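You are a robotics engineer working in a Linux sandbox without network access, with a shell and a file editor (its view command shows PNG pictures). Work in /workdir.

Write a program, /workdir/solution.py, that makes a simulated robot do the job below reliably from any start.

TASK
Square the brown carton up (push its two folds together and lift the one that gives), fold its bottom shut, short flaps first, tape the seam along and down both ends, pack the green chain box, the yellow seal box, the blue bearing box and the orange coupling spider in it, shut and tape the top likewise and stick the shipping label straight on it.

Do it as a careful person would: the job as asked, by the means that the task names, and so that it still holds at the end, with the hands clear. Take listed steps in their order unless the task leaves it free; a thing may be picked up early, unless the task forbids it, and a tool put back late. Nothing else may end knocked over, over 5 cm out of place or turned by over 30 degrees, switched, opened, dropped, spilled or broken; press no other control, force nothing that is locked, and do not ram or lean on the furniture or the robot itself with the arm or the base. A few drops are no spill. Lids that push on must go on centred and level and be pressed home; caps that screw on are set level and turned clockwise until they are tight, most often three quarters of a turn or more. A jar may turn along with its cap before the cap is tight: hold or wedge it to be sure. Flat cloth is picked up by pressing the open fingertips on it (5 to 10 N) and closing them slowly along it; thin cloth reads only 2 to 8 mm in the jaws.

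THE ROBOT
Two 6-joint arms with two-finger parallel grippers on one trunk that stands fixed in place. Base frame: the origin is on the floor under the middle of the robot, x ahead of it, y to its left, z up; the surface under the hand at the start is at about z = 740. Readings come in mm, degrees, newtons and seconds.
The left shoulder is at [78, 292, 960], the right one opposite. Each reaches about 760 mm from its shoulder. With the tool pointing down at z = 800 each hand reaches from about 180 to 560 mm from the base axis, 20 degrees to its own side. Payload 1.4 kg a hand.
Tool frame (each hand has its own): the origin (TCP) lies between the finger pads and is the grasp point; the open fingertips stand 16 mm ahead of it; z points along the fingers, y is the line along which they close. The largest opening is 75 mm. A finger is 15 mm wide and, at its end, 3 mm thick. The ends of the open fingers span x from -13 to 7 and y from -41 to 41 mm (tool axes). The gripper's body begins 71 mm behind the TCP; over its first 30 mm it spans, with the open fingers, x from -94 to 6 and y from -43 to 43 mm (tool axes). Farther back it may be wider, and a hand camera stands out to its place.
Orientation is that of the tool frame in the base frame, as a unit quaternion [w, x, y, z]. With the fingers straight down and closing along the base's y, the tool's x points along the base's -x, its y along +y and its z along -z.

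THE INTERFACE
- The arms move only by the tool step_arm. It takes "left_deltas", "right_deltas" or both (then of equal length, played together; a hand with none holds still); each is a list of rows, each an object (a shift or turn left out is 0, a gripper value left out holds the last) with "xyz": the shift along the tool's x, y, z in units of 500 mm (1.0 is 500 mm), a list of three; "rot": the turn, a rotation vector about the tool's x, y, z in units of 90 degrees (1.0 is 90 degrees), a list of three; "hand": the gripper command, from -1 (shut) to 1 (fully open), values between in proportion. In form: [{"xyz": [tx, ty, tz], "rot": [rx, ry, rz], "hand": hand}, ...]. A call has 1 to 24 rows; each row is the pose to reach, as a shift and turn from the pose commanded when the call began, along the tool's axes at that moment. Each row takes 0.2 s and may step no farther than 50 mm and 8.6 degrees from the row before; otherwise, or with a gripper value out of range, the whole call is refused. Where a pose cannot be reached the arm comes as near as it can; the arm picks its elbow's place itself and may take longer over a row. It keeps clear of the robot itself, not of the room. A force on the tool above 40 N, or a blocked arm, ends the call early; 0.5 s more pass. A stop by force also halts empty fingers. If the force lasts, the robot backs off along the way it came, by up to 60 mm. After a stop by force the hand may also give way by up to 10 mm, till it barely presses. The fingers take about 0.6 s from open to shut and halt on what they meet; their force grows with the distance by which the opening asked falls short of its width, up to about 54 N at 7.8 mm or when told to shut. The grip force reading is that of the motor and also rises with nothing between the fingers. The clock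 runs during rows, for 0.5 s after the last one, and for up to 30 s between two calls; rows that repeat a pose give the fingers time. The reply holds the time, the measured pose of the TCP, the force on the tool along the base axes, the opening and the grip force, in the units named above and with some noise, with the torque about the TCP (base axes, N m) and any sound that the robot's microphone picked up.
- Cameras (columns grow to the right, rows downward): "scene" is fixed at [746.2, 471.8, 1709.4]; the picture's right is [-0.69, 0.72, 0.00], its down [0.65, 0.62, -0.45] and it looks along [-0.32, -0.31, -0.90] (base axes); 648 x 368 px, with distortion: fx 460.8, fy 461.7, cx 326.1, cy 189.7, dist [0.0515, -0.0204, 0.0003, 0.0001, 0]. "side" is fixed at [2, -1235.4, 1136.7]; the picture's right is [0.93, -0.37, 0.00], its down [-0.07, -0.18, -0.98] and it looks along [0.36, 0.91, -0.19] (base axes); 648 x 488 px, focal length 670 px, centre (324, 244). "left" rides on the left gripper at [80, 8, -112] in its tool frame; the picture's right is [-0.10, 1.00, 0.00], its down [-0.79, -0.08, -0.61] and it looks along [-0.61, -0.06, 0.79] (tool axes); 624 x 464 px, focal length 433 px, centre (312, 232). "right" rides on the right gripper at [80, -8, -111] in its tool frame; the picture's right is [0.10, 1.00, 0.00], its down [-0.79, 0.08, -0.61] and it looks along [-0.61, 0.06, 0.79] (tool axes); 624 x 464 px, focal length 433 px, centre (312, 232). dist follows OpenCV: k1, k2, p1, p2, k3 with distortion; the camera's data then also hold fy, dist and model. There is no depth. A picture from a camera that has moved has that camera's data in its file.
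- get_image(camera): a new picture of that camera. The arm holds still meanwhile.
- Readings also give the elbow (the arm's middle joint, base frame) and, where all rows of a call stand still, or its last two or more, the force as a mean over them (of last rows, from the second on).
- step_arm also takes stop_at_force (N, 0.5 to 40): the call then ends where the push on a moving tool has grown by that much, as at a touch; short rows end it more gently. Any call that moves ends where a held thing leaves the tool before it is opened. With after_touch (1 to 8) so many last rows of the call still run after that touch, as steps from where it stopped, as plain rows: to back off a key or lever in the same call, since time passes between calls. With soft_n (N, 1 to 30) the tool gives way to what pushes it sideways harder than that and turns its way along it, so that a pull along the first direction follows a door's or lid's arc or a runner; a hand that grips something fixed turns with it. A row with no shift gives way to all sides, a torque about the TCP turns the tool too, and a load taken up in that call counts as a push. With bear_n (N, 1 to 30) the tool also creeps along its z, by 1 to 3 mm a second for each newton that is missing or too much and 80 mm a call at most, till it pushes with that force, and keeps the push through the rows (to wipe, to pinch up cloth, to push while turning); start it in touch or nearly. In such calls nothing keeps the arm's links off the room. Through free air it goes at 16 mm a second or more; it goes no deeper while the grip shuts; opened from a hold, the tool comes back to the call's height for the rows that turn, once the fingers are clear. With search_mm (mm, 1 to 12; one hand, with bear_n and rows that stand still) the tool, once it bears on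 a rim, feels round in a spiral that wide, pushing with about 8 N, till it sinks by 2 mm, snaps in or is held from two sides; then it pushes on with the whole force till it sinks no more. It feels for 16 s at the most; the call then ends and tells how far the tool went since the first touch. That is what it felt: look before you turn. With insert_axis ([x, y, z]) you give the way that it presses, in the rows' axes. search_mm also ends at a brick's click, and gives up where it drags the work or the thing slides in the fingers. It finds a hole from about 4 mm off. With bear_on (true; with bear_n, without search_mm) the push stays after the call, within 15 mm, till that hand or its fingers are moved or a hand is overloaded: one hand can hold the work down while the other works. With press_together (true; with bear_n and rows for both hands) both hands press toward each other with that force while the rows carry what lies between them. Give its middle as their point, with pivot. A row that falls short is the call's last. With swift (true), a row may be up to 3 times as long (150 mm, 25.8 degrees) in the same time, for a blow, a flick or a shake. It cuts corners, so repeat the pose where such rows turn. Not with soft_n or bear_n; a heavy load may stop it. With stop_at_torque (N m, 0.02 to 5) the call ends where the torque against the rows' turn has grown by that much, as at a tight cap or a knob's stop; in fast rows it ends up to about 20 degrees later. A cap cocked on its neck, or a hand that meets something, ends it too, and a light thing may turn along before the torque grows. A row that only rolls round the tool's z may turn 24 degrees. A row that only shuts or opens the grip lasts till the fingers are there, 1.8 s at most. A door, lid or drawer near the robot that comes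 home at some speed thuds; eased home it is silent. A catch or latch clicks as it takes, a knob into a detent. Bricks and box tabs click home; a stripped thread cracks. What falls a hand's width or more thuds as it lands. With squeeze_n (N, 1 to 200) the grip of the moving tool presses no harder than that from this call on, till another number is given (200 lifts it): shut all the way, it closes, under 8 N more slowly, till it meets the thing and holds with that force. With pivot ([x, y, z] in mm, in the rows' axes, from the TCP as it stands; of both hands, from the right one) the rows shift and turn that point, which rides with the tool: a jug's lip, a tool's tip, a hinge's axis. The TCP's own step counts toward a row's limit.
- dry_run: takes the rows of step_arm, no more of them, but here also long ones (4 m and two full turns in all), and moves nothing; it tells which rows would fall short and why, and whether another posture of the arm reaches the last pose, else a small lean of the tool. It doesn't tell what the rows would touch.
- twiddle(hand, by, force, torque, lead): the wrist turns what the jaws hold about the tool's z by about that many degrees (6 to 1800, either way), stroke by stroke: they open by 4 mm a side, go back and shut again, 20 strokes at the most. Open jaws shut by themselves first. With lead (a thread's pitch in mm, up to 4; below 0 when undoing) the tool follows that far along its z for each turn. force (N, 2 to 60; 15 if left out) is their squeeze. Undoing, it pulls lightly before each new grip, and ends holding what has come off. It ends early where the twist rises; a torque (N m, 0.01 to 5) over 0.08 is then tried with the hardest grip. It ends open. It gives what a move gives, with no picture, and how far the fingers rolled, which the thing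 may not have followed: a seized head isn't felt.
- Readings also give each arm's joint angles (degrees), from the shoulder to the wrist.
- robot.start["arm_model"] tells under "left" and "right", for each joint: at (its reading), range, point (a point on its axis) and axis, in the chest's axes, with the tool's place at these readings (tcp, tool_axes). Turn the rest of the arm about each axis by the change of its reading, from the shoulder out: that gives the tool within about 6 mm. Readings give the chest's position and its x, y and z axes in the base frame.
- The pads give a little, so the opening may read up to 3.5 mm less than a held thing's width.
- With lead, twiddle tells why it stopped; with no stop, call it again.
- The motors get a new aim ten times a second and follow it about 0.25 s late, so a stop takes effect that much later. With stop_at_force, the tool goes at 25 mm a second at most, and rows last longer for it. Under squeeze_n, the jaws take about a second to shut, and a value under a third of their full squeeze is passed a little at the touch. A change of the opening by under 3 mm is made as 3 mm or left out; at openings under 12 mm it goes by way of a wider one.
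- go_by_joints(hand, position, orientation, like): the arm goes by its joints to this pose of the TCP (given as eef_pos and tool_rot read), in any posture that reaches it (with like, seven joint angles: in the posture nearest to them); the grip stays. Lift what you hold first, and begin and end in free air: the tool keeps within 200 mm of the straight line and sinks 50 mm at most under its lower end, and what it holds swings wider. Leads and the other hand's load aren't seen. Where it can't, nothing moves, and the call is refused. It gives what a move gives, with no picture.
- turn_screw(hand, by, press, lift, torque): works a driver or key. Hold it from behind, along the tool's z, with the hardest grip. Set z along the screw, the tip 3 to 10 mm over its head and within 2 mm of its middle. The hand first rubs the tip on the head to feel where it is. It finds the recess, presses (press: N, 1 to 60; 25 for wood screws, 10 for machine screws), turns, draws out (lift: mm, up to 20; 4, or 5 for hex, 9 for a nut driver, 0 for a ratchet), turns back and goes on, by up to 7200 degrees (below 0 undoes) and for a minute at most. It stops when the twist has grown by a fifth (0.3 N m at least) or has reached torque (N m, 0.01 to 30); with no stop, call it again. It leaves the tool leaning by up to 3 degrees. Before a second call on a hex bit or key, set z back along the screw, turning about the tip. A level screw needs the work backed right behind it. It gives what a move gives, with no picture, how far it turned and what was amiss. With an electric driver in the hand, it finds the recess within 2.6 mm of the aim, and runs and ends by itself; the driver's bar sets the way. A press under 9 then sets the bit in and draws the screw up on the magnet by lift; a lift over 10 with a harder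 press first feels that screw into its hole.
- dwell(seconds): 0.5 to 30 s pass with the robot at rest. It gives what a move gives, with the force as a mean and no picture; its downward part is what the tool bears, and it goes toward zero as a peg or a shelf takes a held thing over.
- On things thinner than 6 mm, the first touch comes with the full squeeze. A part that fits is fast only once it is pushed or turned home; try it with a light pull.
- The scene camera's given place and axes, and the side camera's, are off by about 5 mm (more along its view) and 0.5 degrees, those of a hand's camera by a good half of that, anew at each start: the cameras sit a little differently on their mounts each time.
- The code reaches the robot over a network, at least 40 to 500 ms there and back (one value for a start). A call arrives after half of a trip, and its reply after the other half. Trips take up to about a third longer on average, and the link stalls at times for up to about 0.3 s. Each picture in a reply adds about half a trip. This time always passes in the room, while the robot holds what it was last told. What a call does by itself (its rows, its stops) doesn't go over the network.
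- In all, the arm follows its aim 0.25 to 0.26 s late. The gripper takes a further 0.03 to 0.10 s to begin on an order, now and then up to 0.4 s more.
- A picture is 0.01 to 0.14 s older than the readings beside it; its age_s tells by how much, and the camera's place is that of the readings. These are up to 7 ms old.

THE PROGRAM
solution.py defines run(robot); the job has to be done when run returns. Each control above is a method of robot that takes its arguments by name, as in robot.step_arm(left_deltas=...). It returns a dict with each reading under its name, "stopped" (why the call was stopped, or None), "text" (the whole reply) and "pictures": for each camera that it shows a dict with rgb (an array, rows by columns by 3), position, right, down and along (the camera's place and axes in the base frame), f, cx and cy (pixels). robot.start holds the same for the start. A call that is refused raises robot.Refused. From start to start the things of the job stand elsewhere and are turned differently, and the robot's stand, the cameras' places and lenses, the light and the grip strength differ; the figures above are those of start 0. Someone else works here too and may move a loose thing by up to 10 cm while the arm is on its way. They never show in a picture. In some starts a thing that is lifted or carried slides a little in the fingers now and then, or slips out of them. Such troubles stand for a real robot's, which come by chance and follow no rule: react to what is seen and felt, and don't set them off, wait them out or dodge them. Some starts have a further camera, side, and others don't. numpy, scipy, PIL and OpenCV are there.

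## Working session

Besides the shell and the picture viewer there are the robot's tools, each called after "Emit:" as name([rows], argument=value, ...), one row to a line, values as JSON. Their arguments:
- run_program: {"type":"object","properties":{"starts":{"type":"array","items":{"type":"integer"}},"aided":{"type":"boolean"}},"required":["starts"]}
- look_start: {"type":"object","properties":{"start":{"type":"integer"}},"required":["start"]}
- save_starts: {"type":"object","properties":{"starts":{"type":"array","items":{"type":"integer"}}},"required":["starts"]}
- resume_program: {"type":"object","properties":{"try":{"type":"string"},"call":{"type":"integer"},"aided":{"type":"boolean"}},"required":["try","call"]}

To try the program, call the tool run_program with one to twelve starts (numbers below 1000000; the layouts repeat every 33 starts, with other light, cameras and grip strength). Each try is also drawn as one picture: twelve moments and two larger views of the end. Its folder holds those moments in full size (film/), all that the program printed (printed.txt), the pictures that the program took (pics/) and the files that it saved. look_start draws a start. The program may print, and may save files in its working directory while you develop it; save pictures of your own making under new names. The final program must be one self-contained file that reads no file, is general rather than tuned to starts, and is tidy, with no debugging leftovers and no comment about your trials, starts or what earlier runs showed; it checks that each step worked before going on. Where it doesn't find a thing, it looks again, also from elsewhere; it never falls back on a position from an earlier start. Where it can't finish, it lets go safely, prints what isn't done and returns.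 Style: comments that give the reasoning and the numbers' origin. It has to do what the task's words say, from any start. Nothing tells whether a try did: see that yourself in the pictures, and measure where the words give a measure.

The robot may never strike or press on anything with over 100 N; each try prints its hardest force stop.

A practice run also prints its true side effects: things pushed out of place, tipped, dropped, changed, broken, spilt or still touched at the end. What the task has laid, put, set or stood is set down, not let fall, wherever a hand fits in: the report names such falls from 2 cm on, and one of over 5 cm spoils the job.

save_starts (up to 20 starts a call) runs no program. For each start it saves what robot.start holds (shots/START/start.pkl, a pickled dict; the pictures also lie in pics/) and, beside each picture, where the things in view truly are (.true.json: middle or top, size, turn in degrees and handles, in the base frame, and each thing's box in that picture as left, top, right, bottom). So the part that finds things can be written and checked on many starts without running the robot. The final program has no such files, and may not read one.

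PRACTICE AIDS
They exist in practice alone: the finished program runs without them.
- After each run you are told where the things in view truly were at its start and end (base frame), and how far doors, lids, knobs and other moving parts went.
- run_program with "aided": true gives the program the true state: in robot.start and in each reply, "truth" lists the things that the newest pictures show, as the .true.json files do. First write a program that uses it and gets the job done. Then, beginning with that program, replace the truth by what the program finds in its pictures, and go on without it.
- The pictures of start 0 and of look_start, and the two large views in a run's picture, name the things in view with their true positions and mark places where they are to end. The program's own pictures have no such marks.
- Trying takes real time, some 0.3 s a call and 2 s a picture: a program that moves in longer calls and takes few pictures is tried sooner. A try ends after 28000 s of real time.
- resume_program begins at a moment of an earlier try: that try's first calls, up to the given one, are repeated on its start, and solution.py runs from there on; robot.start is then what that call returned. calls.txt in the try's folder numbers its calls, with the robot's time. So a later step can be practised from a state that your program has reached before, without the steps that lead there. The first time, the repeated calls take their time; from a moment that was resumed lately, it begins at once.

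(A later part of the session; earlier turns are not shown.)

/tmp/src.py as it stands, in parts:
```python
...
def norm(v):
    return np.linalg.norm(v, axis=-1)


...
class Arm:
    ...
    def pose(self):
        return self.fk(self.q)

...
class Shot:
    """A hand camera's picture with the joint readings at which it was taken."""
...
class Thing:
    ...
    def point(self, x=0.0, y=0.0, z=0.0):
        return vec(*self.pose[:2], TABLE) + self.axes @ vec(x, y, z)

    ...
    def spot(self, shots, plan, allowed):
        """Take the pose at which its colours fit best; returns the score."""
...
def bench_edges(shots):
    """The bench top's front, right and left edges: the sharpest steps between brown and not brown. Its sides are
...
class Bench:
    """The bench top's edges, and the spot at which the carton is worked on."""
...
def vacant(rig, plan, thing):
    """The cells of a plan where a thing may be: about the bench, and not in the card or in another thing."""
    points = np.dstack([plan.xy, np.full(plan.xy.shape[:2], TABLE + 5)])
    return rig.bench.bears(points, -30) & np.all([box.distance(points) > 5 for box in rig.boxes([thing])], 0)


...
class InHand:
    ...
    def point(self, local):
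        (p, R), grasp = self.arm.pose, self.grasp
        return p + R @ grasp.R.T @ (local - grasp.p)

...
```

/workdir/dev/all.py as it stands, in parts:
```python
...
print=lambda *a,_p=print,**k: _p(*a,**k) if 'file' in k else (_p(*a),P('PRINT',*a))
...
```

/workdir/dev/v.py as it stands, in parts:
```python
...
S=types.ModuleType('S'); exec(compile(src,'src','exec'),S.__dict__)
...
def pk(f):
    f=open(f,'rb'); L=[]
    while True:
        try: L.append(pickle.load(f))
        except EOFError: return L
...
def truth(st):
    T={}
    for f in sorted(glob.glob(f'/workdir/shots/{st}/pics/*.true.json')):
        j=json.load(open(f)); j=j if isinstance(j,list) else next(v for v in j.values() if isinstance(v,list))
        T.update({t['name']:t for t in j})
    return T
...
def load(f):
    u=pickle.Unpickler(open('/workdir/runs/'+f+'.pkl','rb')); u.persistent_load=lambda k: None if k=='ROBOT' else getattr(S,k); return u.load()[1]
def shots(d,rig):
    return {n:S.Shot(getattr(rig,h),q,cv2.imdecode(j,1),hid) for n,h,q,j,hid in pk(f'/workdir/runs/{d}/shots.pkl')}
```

View /tmp/m.png

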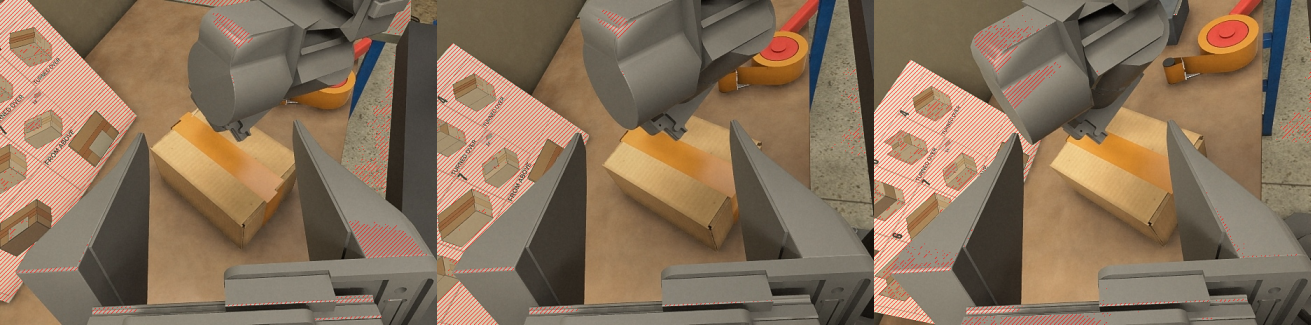

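```bash
cd /workdir && sed -n '/^8[2-9] /p' runs/071_start0/trace.txt | cut -c1-130; sed -n '/^## 0/,/^## 1 /p' runs/071_start0/log.txt | cut -c1-120; echo; sed -n '/^8[1-6] /p' runs/071_start12/trace.txt | cut -c1-130;  sed -n '/^## 0/,/^## 2 /p' runs/071_start12/log.txt | cut -c1-120
```

```text
82 178 main/attempt/clear_the_way/set_aside/pick/move L[385 315 768] F[0 0 0] g75 R[ 258 -326 1247] F[ 0  0 -1] g75  
83 181 main/attempt/clear_the_way/set_aside/pick/grip L[385 315 767] F[3 0 4] g55 R[ 258 -326 1247] F[-1 -1 -1] g75  
84 182 main/attempt/clear_the_way/set_aside/pick/shift L[384 315 826] F[ 1  0 -2] g55 R[ 258 -326 1247] F[ 0 -1 -2] g75  
85 186 main/attempt/clear_the_way/set_aside/put/go L[384 413 828] F[ 2  2 -2] g55 R[ 258 -326 1247] F[ 0 -1 -2] g75  
86 188 main/attempt/clear_the_way/set_aside/put/move L[385 406 789] F[-1  0 11] g56 R[ 258 -326 1247] F[ 0 -1 -1] g75  
87 190 main/attempt/clear_the_way/set_aside/put/settle/move L[385 405 786] F[-2 -3 16] g56 R[ 258 -326 1247] F[ 0 -1 -3] g75  
88 191 main/attempt/clear_the_way/set_aside/put/move L[386 402 784] F[-4  2 16] g56 R[ 258 -326 1247] F[0 0 0] g75 stopped in row 
89 194 main/attempt/clear_the_way/set_aside/put/grip L[386 402 787] F[0 0 0] g75 R[ 258 -326 1247] F[1 0 0] g75  
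## 0 clear the work spot
   sight 60 tape g True 0.84 [ 522.2 -250.7   -2.9] ([496, -254, 769], -2.0)
   line_up True 0.89 [ 1.  -2.5 -0.1]
   pick 67 tape g True g22
   put 73 [ 380. -345.   40.]
   sight 76 blue b True 0.99 [378.1 309.3 -36.1] ([383, 312, 750], 55.0)
   line_up True 1.00 [0.1 1.4 0.1]
   pick 84 blue b True g55
 ! 88 attempt/clear_the_way/set_aside/put/move stopped in row 5 (left hand): the force on the tool passed its limit a {'
   put 90 [380. 405.  30.]
   sight 93 green  True 0.81 [615.9 219.2  81.2] ([623, 223, 752], 82.0)
   line_up True 1.00 [-0.3 -2.6  0. ]
   pick 100 green  True g51
   put 107 [560. 480.  90.]
MARK k1 108 t=225 real=197
## 1 slide the flat carton to it

81 159 main/attempt/clear_the_way/set_aside/pick/grip L[264 148 766] F[ 0  0 -1] g51 R[ 231 -332 1221] F[ 0  0 -1] g75  
82 160 main/attempt/clear_the_way/set_aside/pick/shift L[264 148 824] F[ 0  0 -2] g51 R[ 231 -332 1221] F[ 0  0 -1] g75  
83 163 main/attempt/clear_the_way/set_aside/put/go L[305 408 828] F[2 0 0] g51 R[ 231 -332 1221] F[ 0  0 -2] g75  
84 165 main/attempt/clear_the_way/set_aside/put/move L[306 410 786] F[ 1 -2 19] g52 R[ 231 -332 1221] F[ 1  0 -1] g75  
85 166 main/attempt/clear_the_way/set_aside/put/move L[306 410 785] F[ 2 -4 20] g52 R[ 232 -332 1221] F[0 0 0] g75 stopped in row 
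86 169 main/attempt/clear_the_way/set_aside/put/grip L[307 410 788] F[0 0 1] g73 R[ 232 -332 1221] F[0 0 0] g75  
## 0 clear the work spot
   sight 58 tape g True 0.85 [ 534.7 -165.8    0. ] ([491, -181, 769], 0.0)
   line_up True 0.88 [-0.7 -2.  -0.3]
   pick 66 tape g True g22
   put 72 [ 305. -450.  -90.]
   sight 75 orange True 0.98 [267.5 161.  -43.4] ([266, 160, 749], 76.0)
   line_up True 0.92 [-1.  -1.  -0.3]
   pick 82 orange True g51
 ! 85 attempt/clear_the_way/set_aside/put/move stopped in row 4 (left hand): the force on the tool passed its limit a {'
   put 87 [305. 405. -75.]
   sight 90 blue b True 1.00 [313.6 259.3  38.6] ([313, 257, 750], 128.0)
   line_up True 1.00 [-0.9  1.6  0.2]
   pick 97 blue b True g55
   put 102 [395. 420. 105.]
   sight 105 green  True 1.00 [411.7 321.3 -84.3] ([412, 318, 752], -85.0)
   line_up True 1.00 [-1.1  0.2  0. ]
   pick 112 green  True g50
   put 117 [485. 420. -75.]
MARK k1 118 t=223 real=214
## 1 slide the flat carton to it
   watch 123 0.95 [476.4  28.7   0. ] op[2.]  | 
   watch 142 0.90 [410.6  57.1  -0.2] op[2.]  | 
   watch 161 0.91 [393.2  69.8 -37.3] op[2.]  | 
   watch 182 0.93 [398.4  56.1 -63.4] op[2.]  | 
   watch 201 0.87 [429.1  57.9 -88.6] op[2.]  | 
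MARK k2 202 t=360 real=324
## 2 square the carton up
```

```bash
cd /workdir && sed -n '/^## 1 /,/^## 2 /p' runs/071_start20/log.txt | cut -c1-150; sed -n '/^12[2-9] /p;/^13[0-2] /p;/^28[5-9] /p' runs/071_start20/trace.txt | cut -c1-250 | sed 's/main.attempt.//'; sed -n '/^## 10/,$p' runs/071_start20/log.txt | cut -c1-150 | head -24
```

```text
## 1 slide the flat carton to it
   watch 113 0.94 [403.5 -19.2 -90.6] op[2.]  | 
 ! 130 main/attempt/slide_flat/slide/move stopped in row 3 (right hand): the force on the tool passed its limit  {'stopped in row 3 (right hand)': 'th
 ! 131 main/attempt/slide_flat/slide/move stopped in row 5 (right hand): the force on the tool passed its limit  {'stopped in row 5 (right hand)': 'th
   watch 143 0.86 [403.3 -18.1 -91.3] op[2.]  | 
   watch 165 0.88 [429.3  59.2 -90.8] op[2.]  | 
MARK k2 166 t=320 real=280
## 2 square the carton up
122 255 slide_flat/slide/touch_bench/shift L[404 182 763] F[-1 -1  1] g0 R[ 394 -219  758] F[ 2 -1  1] g0  
123 256 slide_flat/slide/touch_bench/shift L[404 183 761] F[1 0 1] g0 R[ 393 -219  755] F[-2  0  1] g0  
124 257 slide_flat/slide/touch_bench/shift L[405 182 759] F[0 0 1] g0 R[ 394 -219  752] F[-1 -1  1] g0  
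125 258 slide_flat/slide/touch_bench/shift L[405 183 756] F[0 0 0] g0 R[ 394 -219  752] F[-3 -2  7] g0  
126 260 slide_flat/slide/touch_bench/shift L[404 182 755] F[-1  0  4] g0 R[ 394 -219  752] F[-2 -3  7] g0  
127 261 slide_flat/slide/touch_bench/shift L[404 182 754] F[0 2 7] g0 R[ 394 -219  752] F[-3 -3  6] g0  
128 262 slide_flat/slide/move L[404 180 756] F[2 0 0] g0 R[ 394 -218  752] F[-2 -4  5] g0  
129 264 slide_flat/slide/move L[405 160 759] F[-1  0  1] g0 R[ 394 -215  752] F[ -8 -16  21] g0  
130 265 slide_flat/slide/move L[409 169 759] F[-1  1  0] g0 R[ 393 -214  753] F[-2 -1  6] g0 stopped in row 3 (right hand): the force on the tool passed its limit at 46 N (the readings are from after the stop); the commanded pose is now 
131 266 slide_flat/slide/move L[415 197 758] F[ 2  0 -1] g0 R[ 394 -212  754] F[ 0 -2  8] g0 stopped in row 5 (right hand): the force on the tool passed its limit at 44 N (the readings are from after the stop); the commanded pose is now 
132 268 slide_flat/slide/watch/look/go/shift L[414 198 807] F[ 0  0 -1] g0 R[ 394 -212  754] F[-1 -2 10] g0  
286 575 tape_seam/take_gun/pick/move L[ 246  335 1229] F[0 0 0] g75 R[ 269 -406  830] F[ 0 -1  1] g49  {'right hand out of reach, approached as f': "row 1 (row 1: the arm would meet the robot's body; short by 7.0 mm and 0.0 degrees)"}
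287 576 tape_seam/take_gun/pick/move L[ 246  335 1229] F[0 0 1] g75 R[ 269 -405  826] F[0 0 1] g49  {'right hand out of reach, approached as f': "row 1 (row 1: the arm would meet the robot's body; short by 10.0 mm and 0.0 degrees)"}
288 576 tape_seam/take_gun/pick/settle/move L[ 246  335 1229] F[0 0 0] g75 R[ 269 -405  826] F[1 0 0] g49  {'right hand out of reach, approached as f': "row 1 (row 1: the arm would meet the robot's body; short by 19.0 mm and 1.0 degrees)
289 577 tape_seam/take_gun/pick/settle/move L[ 246  335 1229] F[ 1  0 -1] g75 R[ 269 -405  826] F[-1  0  1] g49  {'right hand out of reach, approached as f': "row 1 (row 1: the arm would meet the robot's body; short by 21.0 mm and 1.0 de
## 10 pack the goods
   watch 409 0.88 [433.9  17.8  43.1] op[87.6] [90 90 90 90  1  2  0  0] | bbf=90 fbf=90 lbf=90 lw=88 rbf=90
   look_in 412 {}
   sight 414 green  True 1.00 [399.1 377.   14.1] ([400, 376, 752], -165.0)
   line_up True 1.00 [ 0.4 -0.1  0.3]
   pick 421 green  True g50
   look_in 430 {'gree': 39}
   look_in 437 {'gree': -16}
PRINT Trying again: the left camera finds no view.
   watch 447 0.90 [433.   18.3  42.9] op[87.6] [90 90 90 90  1  1  0  0] | bbf=90 fbf=90 lbf=90 lw=88 rbf=90
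   look_in 450 {'gree': -16}
PRINT Trying again: the left camera finds no view.
   watch 459 0.91 [434.6  17.6  43.3] op[87.8] [90 90 90 90  2  0  1  2] | bbf=90 fbf=90 lbf=90 lw=88 rbf=90
   look_in 462 {'gree': -16}
ear(rig, arm, thing, grasps[:60])
    ~~~~~~~~~^^^^^^^^^^^^^^^^^^^^^^^^^^^^^^
  File "solution.py", line 2513, in g
    r=f(*a,**k); P('  ',name,a[0].robot.n if isinstance(a[0],Rig) else '',show(r,*a,**k)); return r
  File "solution.py", line 1317, in draw_near
    find(rig, arm, thing)
    ~~~~^^^^^^^^^^^^^^^^^
  File "solution.py", line 1151, in find
    shots.append(look(rig, arm, thing.points(), distance, 45 if shots else 60, unlike=shots[-2:]))
                 ~~~~^^^^^^^^^^^^^^^^^^^^^^^^^^^^^^^^^^^^^^^^^^^^^^^^^^^^^^^^^^^^^^^^^^^^^^^^^^^^
```

```bash
cd /workdir && cat > dev/tsurvey.py <<'E'
# replays the survey's spotting on logged runs
import sys; sys.path.insert(0,'dev')
from v import *
def survey_shots(d):
    rig=load(d+'/k0'); n0=[int(l.split()[2]) for l in open(f'runs/{d}/log.txt') if l.startswith('MARK k0')][0]
    sh=[S.Shot(getattr(rig,h),q,cv2.imdecode(j,1),hid) for n,h,q,j,hid in pk(f'runs/{d}/shots.pkl') if n<n0][-24:]
    rig.carton=[t for t in rig.things if t.name=='carton'][0]; rig.bench=S.Bench(*S.bench_edges(sh))
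    return rig,sh,truth(int(d.split('start')[1])%33)
RUNS=[os.path.basename(os.path.dirname(f)) for f in sorted(glob.glob('runs/0[6-9]*/k0.pkl'))]
def err(t,T):
    tt=T.get({'tape gun':'red tape gun','label feeder':'shipping label'}.get(t.name,t.name))
    if not tt: return -1
    p=t.point(-30.5,-9.5) if t.name=='tape gun' else t.point()
    return S.norm(p[:2]-tt.get('centre',tt.get('top'))[:2])
if __name__=='__main__':
  for d in sys.argv[1:] or RUNS:
    rig,sh,T=survey_shots(d); rig.things=[rig.carton]; out=[]
    for t in map(S.Thing,('tape gun','label feeder',*S.GOODS)):
        s=S.locate(rig,t,sh) if hasattr(S,'locate') else t.spot(sh,S.BENCH,S.vacant(rig,S.BENCH,t)); rig.things.append(t); e=err(t,T)
        out.append('%s %.2f e%d%s'%(t.name[0],s,e,' !!%s'%t.pose[:2] if e>20 else ''))
    print(d,*out,sep=' | ')
E
time python3 dev/tsurvey.py; sed -n 1,60p src/i_square.py
```

```text
067_start1 | t 0.70 e-1 | l 0.44 e3 | g 0.65 e7 | y 0.61 e3 | b 0.80 e2 | o 0.66 e6
067_start12 | t 0.73 e8 | l 0.43 e15 | g 0.74 e2 | y 0.73 e306 !![290. 675.] | b 0.82 e2 | o 0.50 e1
067_start20 | t 0.68 e-1 | l 0.40 e3 | g 0.59 e2 | y 0.50 e1003 !![ 235. -635.] | b 0.67 e5 | o 0.53 e652 !![ 165. -420.]
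067_start29 | t 0.57 e10 | l 0.48 e11 | g 0.73 e5 | y 0.65 e1105 !![ 325. -525.] | b 0.74 e5 | o 0.55 e325 !![365. 650.]
067_start3 | t 0.65 e9 | l 0.60 e8 | g 0.66 e2 | y 0.65 e359 !![695. 510.] | b 0.78 e2 | o 0.59 e424 !![245. 495.]
067_start6 | t 0.72 e-1 | l 0.52 e8 | g 0.68 e22 !![660. 385.] | y 0.67 e9 | b 0.75 e10 | o 0.63 e10
071_start0 | t 0.74 e-1 | l 0.63 e10 | g 0.61 e11 | y 0.74 e172 !![240. 525.] | b 0.79 e10 | o 0.71 e13
071_start1 | t 0.71 e-1 | l 0.41 e3 | g 0.67 e7 | y 0.62 e5 | b 0.80 e2 | o 0.64 e291 !![260. 590.]
071_start10 | t 0.70 e-1 | l 0.60 e3 | g 0.67 e1 | y 0.70 e3 | b 0.82 e3 | o 0.70 e6
071_start12 | t 0.71 e12 | l 0.41 e15 | g 0.75 e2 | y 0.71 e305 !![295. 675.] | b 0.83 e3 | o 0.51 e6
071_start18 | t 0.71 e-1 | l 0.59 e7 | g 0.63 e7 | y 0.66 e4 | b 0.72 e3 | o 0.59 e520 !![305. 675.]
071_start20 | t 0.68 e-1 | l 0.42 e10 | g 0.58 e2 | y 0.56 e1003 !![ 235. -635.] | b 0.66 e5 | o 0.53 e442 !![540. 560.]
071_start24 | t 0.77 e4 | l 0.70 e9 | g 0.72 e7 | y 0.58 e1141 !![ 355. -585.] | b 0.87 e9 | o 0.51 e688 !![ 295. -230.]


def at_fold(arm, carton, point, force=None, tilt=42, pitch=0, opening=5):
    """Aim that sets the upper edge of the fingertips on a point of a fold; a flat face would lock the fold."""
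    R = tool(carton.pose[2] - 90, -pitch, tilt * arm.side)
    opening = opening if arm.name == 'right' else 0
    return at_tip(point + (3 + opening / 2) * arm.side * R[:, 1], R, opening, force)


def fold_point(arm):
    return arm.tip - (3 + arm.opening / 2) * arm.side * arm.pose[1][:, 1]


def take_folds(rig, carton, tilt):
    """Bring the fingertips up against both folds. The push has a lever of only 3 mm there and must meet the hinge
    lines within 2 mm. They lie 3.4 and 8.6 mm high, so the tips slide in along the bench, the left ones shut
    and the right ones 5 mm apart: tilted, their upper edges then have just these heights."""
    def aims(gap, up, down=0, push=0):
        return {arm: at_fold(arm, carton, vec(*carton.pose[:2], levels[arm] + up) - along * arm.side * (half + gap),
                             along * arm.side * push - Z * down, tilt) for arm in rig.arms}

    along, half = carton.axes[:, 0], (LONG + SHORT * cos(carton.opened[0])) / 2
    levels = {rig.left: TABLE + 6 * sin(tilt), rig.right: TABLE + 11 * sin(tilt)}
    best_ways(rig, carton, [{arm: [aim] for arm, aim in aims(18, 0).items()}])
    bring(rig, aims(18, 55))
    rig.move(aims(18, 10), 15)
    rig.settle(aims(18, 10))
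    touch_bench(rig)
    levels = {arm: fold_point(arm)[2] for arm in rig.arms}
    if carton.opened[0] > 4:
        levels[rig.right] += SHORT * (sin(carton.opened[0]) - sin(2)) + 2
    rig.move(aims(12, 0, 1.5), 5, hold=1)
    rig.move({arm: [aims(0, 0, 1.5, push)[arm] for push in (0, 6)] for arm in rig.arms}, 4, hold=1)


def push_folds(rig, carton, tilt):
    """Push the folds together and lift the right one. Returns the left fold's place if the carton opens."""
    left, right = rig.arms
    a, c = fold_point(left), fold_point(right)

    def push(rise, force):
        low = a + Z * 5 * (rise > 0)
        line = unit(vec(*c[:2], max(c[2], a[2] + 5 + rise)) - low)
        return {left: at_fold(left, carton, low, line * force, tilt),
                right: at_fold(right, carton, low + line * norm(c - a), -line * force, tilt)}

    # Lifted, the upper layer's weight no longer holds it shut, and it gives at 10 to 13 N; over 22 the tips slip.
    for force in (7, 10, 13, 16):
        rig.move(push(28, force), 8, hold=2)
    before = norm(left.tip - right.tip)
    for force in (10, 19):
        rig.move(push(95, force), 8, hold=2)
        # Opened that far, the folds are 20 mm closer; far more means that a tip has slipped off.
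        closer = before - norm(left.tip - right.tip)
        if closer > 11:
            return a if closer < 55 and fold_point(left)[2] < a[2] + 35 else None
    rig.move(push(95, 6), 12)
    rig.move(push(0, 4), 10)
    return None

real	0m38.930s
user	1m8.862s
sys	0m0.538s
```

```bash
cd /workdir && wc -l src/*.py && cat src/e_things.py src/f_survey.py
```

```text
    86 src/a_base.py
   133 src/b_arm.py
   250 src/c_rig.py
   316 src/d_eyes.py
   195 src/e_things.py
   174 src/f_survey.py
   215 src/g_handle.py
   159 src/h_carton.py
   105 src/i_square.py
    66 src/j_tip.py
   149 src/k_flaps.py
   252 src/l_tape.py
   115 src/m_pack.py
   170 src/n_label.py
    88 src/o_job.py
    90 src/z_dev.py
  2563 total
# -------------------------------------------------------------------- things

# The carton as measured in pictures: inside sizes, board, hinge heights above its middle, flaps.
LONG, SHORT, BOARD = 210.0, 150.0, 3.4
HINGE = {LONG: 50.5, SHORT: 46.5}
FLAP, SLOT = 74.5, 3.5


def carton_blocks(middle, axes, opened, flaps):
    """Walls and flaps of a carton. Its x runs along the long walls and its z through the tube; `opened` is the
    angle between its walls, and `flaps` holds the angles of the four flaps at +z, then of those at -z."""
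    corners = [s * LONG / 2 * X + t * SHORT / 2 * heading(opened) for s, t in ((-1, -1), (1, -1), (1, 1), (-1, 1))]
    walls, leaves = [], [[], []]
    for k, length in enumerate((LONG, SHORT, LONG, SHORT)):
        a, b = corners[k], corners[(k + 1) % 4]
        along = (b - a) / length
        out = vec(along[1], -along[0], 0)
        centre = (a + b) / 2 + out * BOARD / 2
        walls.append((centre, vec(along, out, Z).T, (length / 2, BOARD / 2, HINGE[length])))
        for end, up in enumerate((Z, -Z)):
            angle = flaps[4 * end + k]
            way, face = cos(angle) * up - sin(angle) * out, cos(angle) * out + sin(angle) * up
            leaves[end].append((centre + up * HINGE[length] + way * FLAP / 2, vec(along, face, way).T,
                                (length / 2 - SLOT, BOARD / 2, FLAP / 2)))
    return [(middle + axes @ c, axes @ R, half) for c, R, half in walls + leaves[0] + leaves[1]]


class Carton:
    """The carton at pose (x, y, yaw). `attitude` holds its axes at yaw 0; its z points to its bottom flaps.
    It starts flat, with its walls 2 degrees apart, as the folds do not shut quite."""

    name = 'carton'

    def __init__(self, pose, attitude=vec(X, Z, -Y).T, opened=2.0, flaps=(0,) * 8):
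        self.pose, self.attitude, self.opened, self.flaps = vec(*pose), attitude, vec(opened), vec(*flaps)

    def moved(self, pose):
        return Carton(pose, self.attitude, self.opened[0], self.flaps)

    @property
    def axes(self):
        return turn(Z * self.pose[2]) @ self.attitude

    def blocks(self):
        blocks = carton_blocks(vec(*self.pose[:2], 0), self.axes, self.opened[0], self.flaps)
        rise = TABLE - min(middle[2] - np.abs(axes[2]) @ half for middle, axes, half in blocks)
        return [(middle + Z * rise, axes, half) for middle, axes, half in blocks]

    @property
    def middle(self):
        return np.mean([wall[0] for wall in self.blocks()[:4]], 0)

    def corners(self):
        signs = vec(*((a, b, c) for a in (-1, 1) for b in (-1, 1) for c in (-1, 1)))
        return np.concatenate([middle + signs * half @ axes.T for middle, axes, half in self.blocks()])

    def boxes(self):
        local = self.corners() @ self.axes
        return [Box(self.axes @ (local.max(0) + local.min(0)) / 2, np.ptp(local, axis=0) / 2, self.axes)]

    def points(self):
        return self.corners()[::3]

    def wall(self, towards):
        """The wall that faces most nearly that way: its number, its middle and its outward normal."""
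        walls = self.blocks()[:4]
        k = int(np.argmax([axes[:, 1] @ towards for _, axes, _ in walls]))
        return k, walls[k][0], walls[k][1][:, 1]

    def flap(self, towards):
        """That wall's upper flap on the standing carton: its number, its hinge's middle and the way inward."""
        k, middle, out = self.wall(towards)
        return k + 4 * (self.axes[2, 2] < 0), middle + Z * HINGE[(LONG, SHORT)[k % 2]], -out

    def lengthwise(self, near):
        """The heading of its length, of the two the one nearer to `near`."""
        return near + wrap(bearing(self.axes[:, 0]) - near, 180)


def rectangle(length, width, x=0.0, y=0.0):
    return lambda u, v: (np.abs(u - x) < length / 2) & (np.abs(v - y) < width / 2)


# Colours as tests on (lightness, redness, yellowness, glare); limits from pictures in many lights.
COLOURS = {
    'brown': lambda light, red, yellow, _: (np.abs(red) < 0.3) & (yellow > -0.3) & (yellow < 0.45),
    'card': lambda light, red, yellow, _: (np.abs(red + 0.05) < 0.25) & (yellow > 0.09) & (yellow < 0.45),
    'green': lambda light, red, yellow, _: (red < -0.9) & (yellow > -0.4),
    'yellow': lambda light, red, yellow, _: (yellow > 0.5) & (red < 0.1),
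    'blue': lambda light, red, yellow, _: (red < -0.8) & (yellow < -0.75),
    'orange': lambda light, red, yellow, _: (red > 0.35) & (yellow > 0.2),
    'pale orange': lambda light, red, yellow, _: (red > 0.35) & (yellow > 0.2) | (light > 0.2) & (red > -0.3) & (yellow < 0.08),
    'red': lambda light, red, yellow, _: (red > 0.6) & (yellow < 0.15),
    'white': lambda light, red, yellow, _: (light > 0.1) & (red < -0.25) & (red > -0.9) & (yellow < -0.1),
    'dark': lambda light, red, yellow, _: (light < -0.1) & (red < -0.35) & (red > -1.1) & (yellow < -0.25),
}
# Gloss washes these two out in about half of the views from above, but then they outshine the bench.
for hue in ('yellow', 'orange'):
    COLOURS['glossy ' + hue] = lambda *tones, hue=hue: COLOURS[hue](*tones) | (tones[3] > 0.12) & (tones[1] > -0.75)

# The goods: colour, length, width, height.
GOODS = {'green chain box': ('green', 100, 50, 24), 'yellow seal box': ('yellow', 88, 48, 30),
         'blue bearing box': ('blue', 55, 55, 20), 'orange coupling spider': ('orange', 54, 52, 18)}
LABEL_LENGTH, LABEL_WIDTH, LABEL_HEIGHT = 114.0, 76.0, 75.0
# The tape gun's x runs along its handle toward the roller, from the roll's middle; it lies on its steel plate.
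HANDLE_Y, HANDLE_HEIGHT = -26.0, 28.0
ROLLER, ROLLER_RADIUS, GUN_WEIGHT = vec(108, -60, 29), 12.0, 4.1


def disc(radius):
    return lambda u, v: np.hypot(u, v) < radius


class Kind:
    """What a loose thing looks like.

    parts: its blocks as (x, y, turn, length, width, foot, top); marks: its coloured patches as (colour, height,
    outline); period: the turn after which it looks the same; bulk: boxes round it as (x, y, length, width, top);
    width and squeeze: how thick it is where it is gripped, and how hard."""

    def __init__(self, parts, marks, period, bulk, width=0, squeeze=0):
        self.parts, self.marks, self.period, self.bulk = parts, marks, period, bulk
        self.width, self.squeeze = width, squeeze


def good_kind(colour, length, width, height):
    bulk, mark = [(0, 0, length, width, height)], 'glossy ' * (colour in ('yellow', 'orange')) + colour
    if colour == 'orange':
        legs = [(0, 0, angle, length, 10.2, 0, height) for angle in (0, 60, 120)]
        return Kind(legs, [(mark, height - 4, disc(24))], 60, bulk, 48, 10)
    return Kind([(0, 0, 0, length, width, 0, height)], [(mark, height - 4, rectangle(length, width))],
                90 if length == width else 180, bulk, width, 12)


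KINDS = {name: good_kind(*good) for name, good in GOODS.items()}
KINDS['tape gun'] = Kind(
    [(-122, HANDLE_Y, 0, 125, 18, 12, 44)] + [(0, 0, angle, 108, 19, 5, 52) for angle in range(0, 180, 20)]
    + [(*ROLLER[:2], angle, 23, 7.6, 5, 53) for angle in range(0, 180, 36)],
    [('red', 38, rectangle(125, 24, -122, HANDLE_Y)), ('red', 52, disc(37))], 360,
    [(-122, HANDLE_Y, 126, 22, 45), (-8, 0, 128, 110, 58), (75, -45, 94, 60, 54)], 23, 200)
# The feeder's origin is its label's middle, and its x runs from the label's free end to the stuck one.
KINDS['label feeder'] = Kind(
    [(27, 0, 0, 108, 116, 0, 74), (-31, 0, 0, 8, 98, 71, 74), (0, 0, 0, LABEL_LENGTH, LABEL_WIDTH, 74.8, 75.2)],
    [('white', 75, rectangle(LABEL_LENGTH, LABEL_WIDTH)),
     ('dark', 74, lambda u, v: rectangle(108, 116, 27)(u, v) & ~rectangle(LABEL_LENGTH, LABEL_WIDTH)(u, v))], 360,
    [(12, 0, 138, 116, 76)])
LID = 2 * HINGE[LONG] + BOARD
KINDS['label'] = Kind([(0, 0, 0, LABEL_LENGTH, LABEL_WIDTH, LID, LID + 0.4)],
                      [('white', LID, rectangle(LABEL_LENGTH, LABEL_WIDTH))], 180, [(0, 0, LABEL_LENGTH, LABEL_WIDTH, LID)])


class Thing:
    """A loose thing on the bench, at pose (x, y, yaw); `home` is the pose from which it was first taken."""

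    def __init__(self, name):
        self.name, self.pose, self.home = name, vec(0, 0, 0), None

    @property
    def kind(self):
        return KINDS[self.name]

    @property
    def axes(self):
        return turn(Z * self.pose[2])

    def point(self, x=0.0, y=0.0, z=0.0):
        return vec(*self.pose[:2], TABLE) + self.axes @ vec(x, y, z)

    def blocks(self):
        return [(self.point(x, y, (foot + top) / 2), turn(Z * (self.pose[2] + angle)),
                 (length / 2, width / 2, (top - foot) / 2)) for x, y, angle, length, width, foot, top in self.kind.parts]

    def boxes(self):
        return [Box(self.point(x, y, top / 2), (length / 2, width / 2, top / 2), self.axes)
                for x, y, length, width, top in self.kind.bulk]

    def points(self):
        """Points spread over its top, for a camera to aim at."""
        return np.concatenate([patch(box.middle + Z * box.half[2], box.half, self.pose[2], 3) for box in self.boxes()])

    def spot(self, shots, plan, allowed):
        """Take the pose at which its colours fit best; returns the score."""
        swing = self.kind.period / 2
        marks = [(plan.share(shots, TABLE + height, COLOURS[colour]), outline)
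                 for colour, height, outline in self.kind.marks]
        size = max(norm(vec(abs(x) + length / 2, abs(y) + width / 2)) for x, y, length, width, _ in self.kind.bulk)
        score, pose = plan.match(marks, self.pose[2] + np.arange(-swing, swing, 6), size + 5 * plan.cell, allowed)
        self.pose[:] = pose
        return score

    def pin(self, shots):
        """Refine the pose on the edges in the shots; returns the share of edges found."""
        swing = 30 if self.kind.period < 180 else 12
        search(shots, self, 27.5, np.arange(-swing, swing + 1, 3), 2.5, 6.0)
        return fit(shots, self, [(self.pose, vec(5, 5, 4))] + [(shot.wobble, RANGING) for shot in shots], (8, 5, 3, 3), 4.0)
# -------------------------------------------------------------------- survey

BENCH = Plan((130, -720), (900, 720), 5.0)
# The two fingertips' outlines in the left hand's picture, in pixels from the middle of each tip.
TIP_OUTLINES = vec([(-42.7, 53), (-4.5, 0.2), (4.7, 1), (12.5, 26), (13.3, 69)],
                   [(-1.5, 70), (-6.3, 27.8), (-4.2, 1.3), (4.5, -0.2), (46, 47.8)])


def overview(rig, arm):
    """Four pictures that cover an arm's half of the bench."""
    rig.go(rig.other(arm), REST, 75)
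    shots = [look(rig, arm, patch(vec(x, y * arm.side, TABLE), (160, 190)), (400, 520), 45)
             for x, y in ((330, 450), (620, 450), (620, 120), (330, 120))]
    # The bench top is the commonest brown; the carton is yellower, hence a lower percentile there.
    tones = np.concatenate([shot.tones[shot.clear] for shot in shots])
    brown = tones[(np.abs(tones[:, 1:] - 0.62) < 0.32).all(1)]
    arm.bench_tone = vec(*(np.percentile(brown[:, k], share) for k, share in enumerate((50, 50, 40))))
    return shots


def measure_mount(arm, shots):
    """Where the camera sits on its hand, from where the open fingertips appear."""
    p, R = arm.pose
    tips = p + vec((6, -39 * arm.side, 16), (6, 39 * arm.side, 16)) @ R.T

    def pixels(shift):
        return project(arm.camera(arm.q, np.r_[shift, 0, 0, 0]), tips)[0]

    found = []
    for expected, corners in zip(pixels([0, 0, 0]), TIP_OUTLINES * (arm.side, 1)):
        points = np.concatenate([np.linspace(a, b, 8)[1:-1] for a, b in zip(corners, corners[1:])])
        normals = np.repeat(unit(np.diff(corners, axis=0)) @ vec([0, 1], [-1, 0]), 6, 0)
        places = expected + np.stack(np.meshgrid(*[np.arange(-28, 28.1, 0.5)] * 2), -1).reshape(-1, 1, 2)
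        contrast = sum(np.minimum(norm(shot.sample(shot.tones, places + points + normals)
                                       - shot.sample(shot.tones, places + points - normals)), 1).mean(1)
                       for shot in shots)
        found.append(places[contrast.argmax(), 0])
    arm.mount[:3] = least_squares(lambda shift: (pixels(shift) - found).ravel(), np.zeros(3)).x


def spot_flat_carton(shots):
    """Rough place and turn of the flat carton, up to a half turn."""
    card = BENCH.share(shots, TABLE + 8, COLOURS['card'])
    return Carton(BENCH.match([(card, rectangle(LONG + SHORT, 250))], range(-135, 45, 3), 260)[1])


def calibrate(rig, carton):
    """Find both arms' errors from pictures of the flat carton, taken in postures as unlike as can be.
    Moves `carton` to its place and returns the pictures; None if they do not agree."""
    shots = []
    for arm in rig.arms[::-1]:
        rig.go(rig.other(arm), REST, 75)
        q, seen = viewpoints(rig, arm, patch(carton.middle, (180, 125), carton.pose[2]), (280, 460), 35, count=80000)
        q = q[seen.mean(1) >= min(0.6, np.percentile(seen.mean(1), 70))]
        chosen = [q[0]]
        while len(chosen) < 8:
            chosen.append(q[norm((q[:, None] - chosen) * (1, 1, 1, 1, 1, 0.6)).min(1).argmax()])
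        for posture in sorted(chosen, key=lambda posture: posture[5]):
            if rig.route(arm, posture, 75) is not None:
                rig.go(arm, posture, 75)
                shots.append(snap(rig, arm))
        measure_mount(arm, [shot for shot in shots if shot.arm is arm])
    return shots if solve_errors(rig, shots, carton) else None


def solve_errors(rig, shots, carton):
    # Spreads: the joints, the mount and the base err about this much from start to start.
    errors = [unknown for arm in rig.arms for unknown in
              ((arm.offset, vec(0.7, 0.7, 0.7, 2.5, 2.5, 2.5)), (arm.mount, vec(0.5, 0.5, 0.5, 0.3, 0.3, 0.3)),
               (arm.seat, vec(6, 4, 4, 0.4, 0.7, 0)))]
    fit(shots, carton, errors + [(carton.pose, vec(15, 15, 3))], (45, 35, 25, 16, 10, 6, 4))
    # The slots between the flaps lie off the middle and tell the carton from its half-turned twin.
    shares = [[fit([shot], carton.moved(carton.pose + (0, 0, half)), [(shot.wobble, WOBBLE)], (4, 3), keep=False)
               for shot in shots] for half in (0, 180)]
    carton.pose[2] += 180 * np.mean(shares, 1).argmax()
    return np.percentile(np.max(shares, 0), 15) > 0.55


def bench_edges(shots):
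    """The bench top's front, right and left edges: the sharpest steps between brown and not brown. Its sides are
    sought together, 1210 mm apart, as each is only partly in view."""
    brown = BENCH.share(shots, TABLE, COLOURS['brown'])
    xs, ys = BENCH.xy[:, 0, 0], BENCH.xy[0, :, 1]

    def rise(profile):
        return np.convolve(np.pad(profile, (5, 4), 'edge'), np.repeat([1, -1], 5), 'valid')

    front = xs[np.argmax(rise(brown[:, np.abs(ys) < 450].mean(1)) * (xs < 450))]
    across, cells = rise(brown[(xs > front + 40) & (xs < front + 400)].mean(0)), int(1210 / BENCH.cell)
    right = ys[np.argmax(across[:-cells] - across[cells:])]
    return front, right, right + 1210


def card_boxes(shots):
    """The instruction card, an A3 sheet that leans back by 26 degrees on a stand, from the white strip at its foot."""
    foot = BENCH.share(shots, TABLE + 2, COLOURS['white']) - BENCH.share(shots, TABLE + 2, COLOURS['brown'])
    _, (x, y, yaw) = BENCH.match([(foot, rectangle(30, 420, 15))], range(-18, 19, 2), 240, BENCH.xy[..., 0] > 500)
    axes, leaning = turn(Z * yaw), turn(Z * yaw) @ turn(Y * 26)
    return [Box(vec(x, y, TABLE) + leaning @ vec(15, 0, 150), (20, 215, 152), leaning),
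            Box(vec(x, y, TABLE) + axes @ vec(115, 0, 60), (85, 215, 60), axes)]


class Bench:
    """The bench top's edges, and the spot at which the carton is worked on."""

    def __init__(self, front, right, left):
        self.front, self.right, self.left = front, right, left
        # Nearer than 430 the leaning tape gun would meet the robot; the standing carton needs 120 of bench.
        self.spot = vec(max(430, front + 120), 20, TABLE)

    def bears(self, points, margin):
        x, y = points[..., 0], points[..., 1]
        return (x > self.front + margin) & (x < self.front + 560) & (y > self.right + margin) & (y < self.left - margin)


def vacant(rig, plan, thing):
    """The cells of a plan where a thing may be: about the bench, and not in the card or in another thing."""
    points = np.dstack([plan.xy, np.full(plan.xy.shape[:2], TABLE + 5)])
    return rig.bench.bears(points, -30) & np.all([box.distance(points) > 5 for box in rig.boxes([thing])], 0)


def survey(rig):
    """Calibrate the arms and find everything. Till then, the hands keep high and away from the card's place."""
    stand = rig.fixtures
    rig.fixtures = stand + [Box((500, 0, 770), (400, 700, 60)), Box((850, 50, 900), (240, 320, 170))]
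    for _ in range(3):
        for arm in rig.arms:
            arm.offset, arm.seat, arm.mount = np.zeros((3, 6))
        shots = overview(rig, rig.left) + overview(rig, rig.right)
        carton = spot_flat_carton(shots)
        more = calibrate(rig, carton)
        if more:
            break
    else:
        raise Trouble('the flat carton was not found')
    rig.bench = Bench(*bench_edges(shots + more))
    rig.fixtures = stand + card_boxes(shots + more)
    rig.things.append(carton)
    # The large things come first, as the tape roll is as orange as the spider.
    for thing in map(Thing, ('tape gun', 'label feeder', *GOODS)):
        thing.spot(shots + more, BENCH, vacant(rig, BENCH, thing))
        rig.things.append(thing)
    rig.carton, rig.gun, rig.feeder, *_ = rig.things
    rig.go(rig.left, REST)


def sight(rig, thing, shot):
    """Find a thing in one picture, within 150 mm of where it was; it keeps its old pose if that fails. Its colours
    suggest places, and its edges decide."""
    before = thing.pose.copy()
    plan = Plan(before[:2] - 300, before[:2] + 300, 3.0)
    allowed = (norm(plan.xy - before[:2]) < 150) & vacant(rig, plan, thing)
    for _ in range(3):
        if thing.spot([shot], plan, allowed) < 0.15:
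            break
        allowed &= norm(plan.xy - thing.pose[:2]) > 35
        if thing.pin([shot]) > 0.55:
            return True
        thing.pose[:], shot.wobble[:] = before, 0
    thing.pose[:] = before
    return False


def find(rig, arm, thing):
    """Look for a thing where it was, from farther and from elsewhere each time, and then all over the bench."""
    shots = []
    for distance in ((240, 340), (300, 400), (400, 520), None, (260, 400), (300, 400), (400, 520)):
        if distance is None:
            thing.spot(overview(rig, rig.other(arm)) + overview(rig, arm), BENCH, vacant(rig, BENCH, thing))
            continue
        shots.append(look(rig, arm, thing.points(), distance, 45 if shots else 60, unlike=shots[-2:]))
        if sight(rig, thing, shots[-1]):
            return
    raise Trouble(f'the {thing.name} was not found')
```

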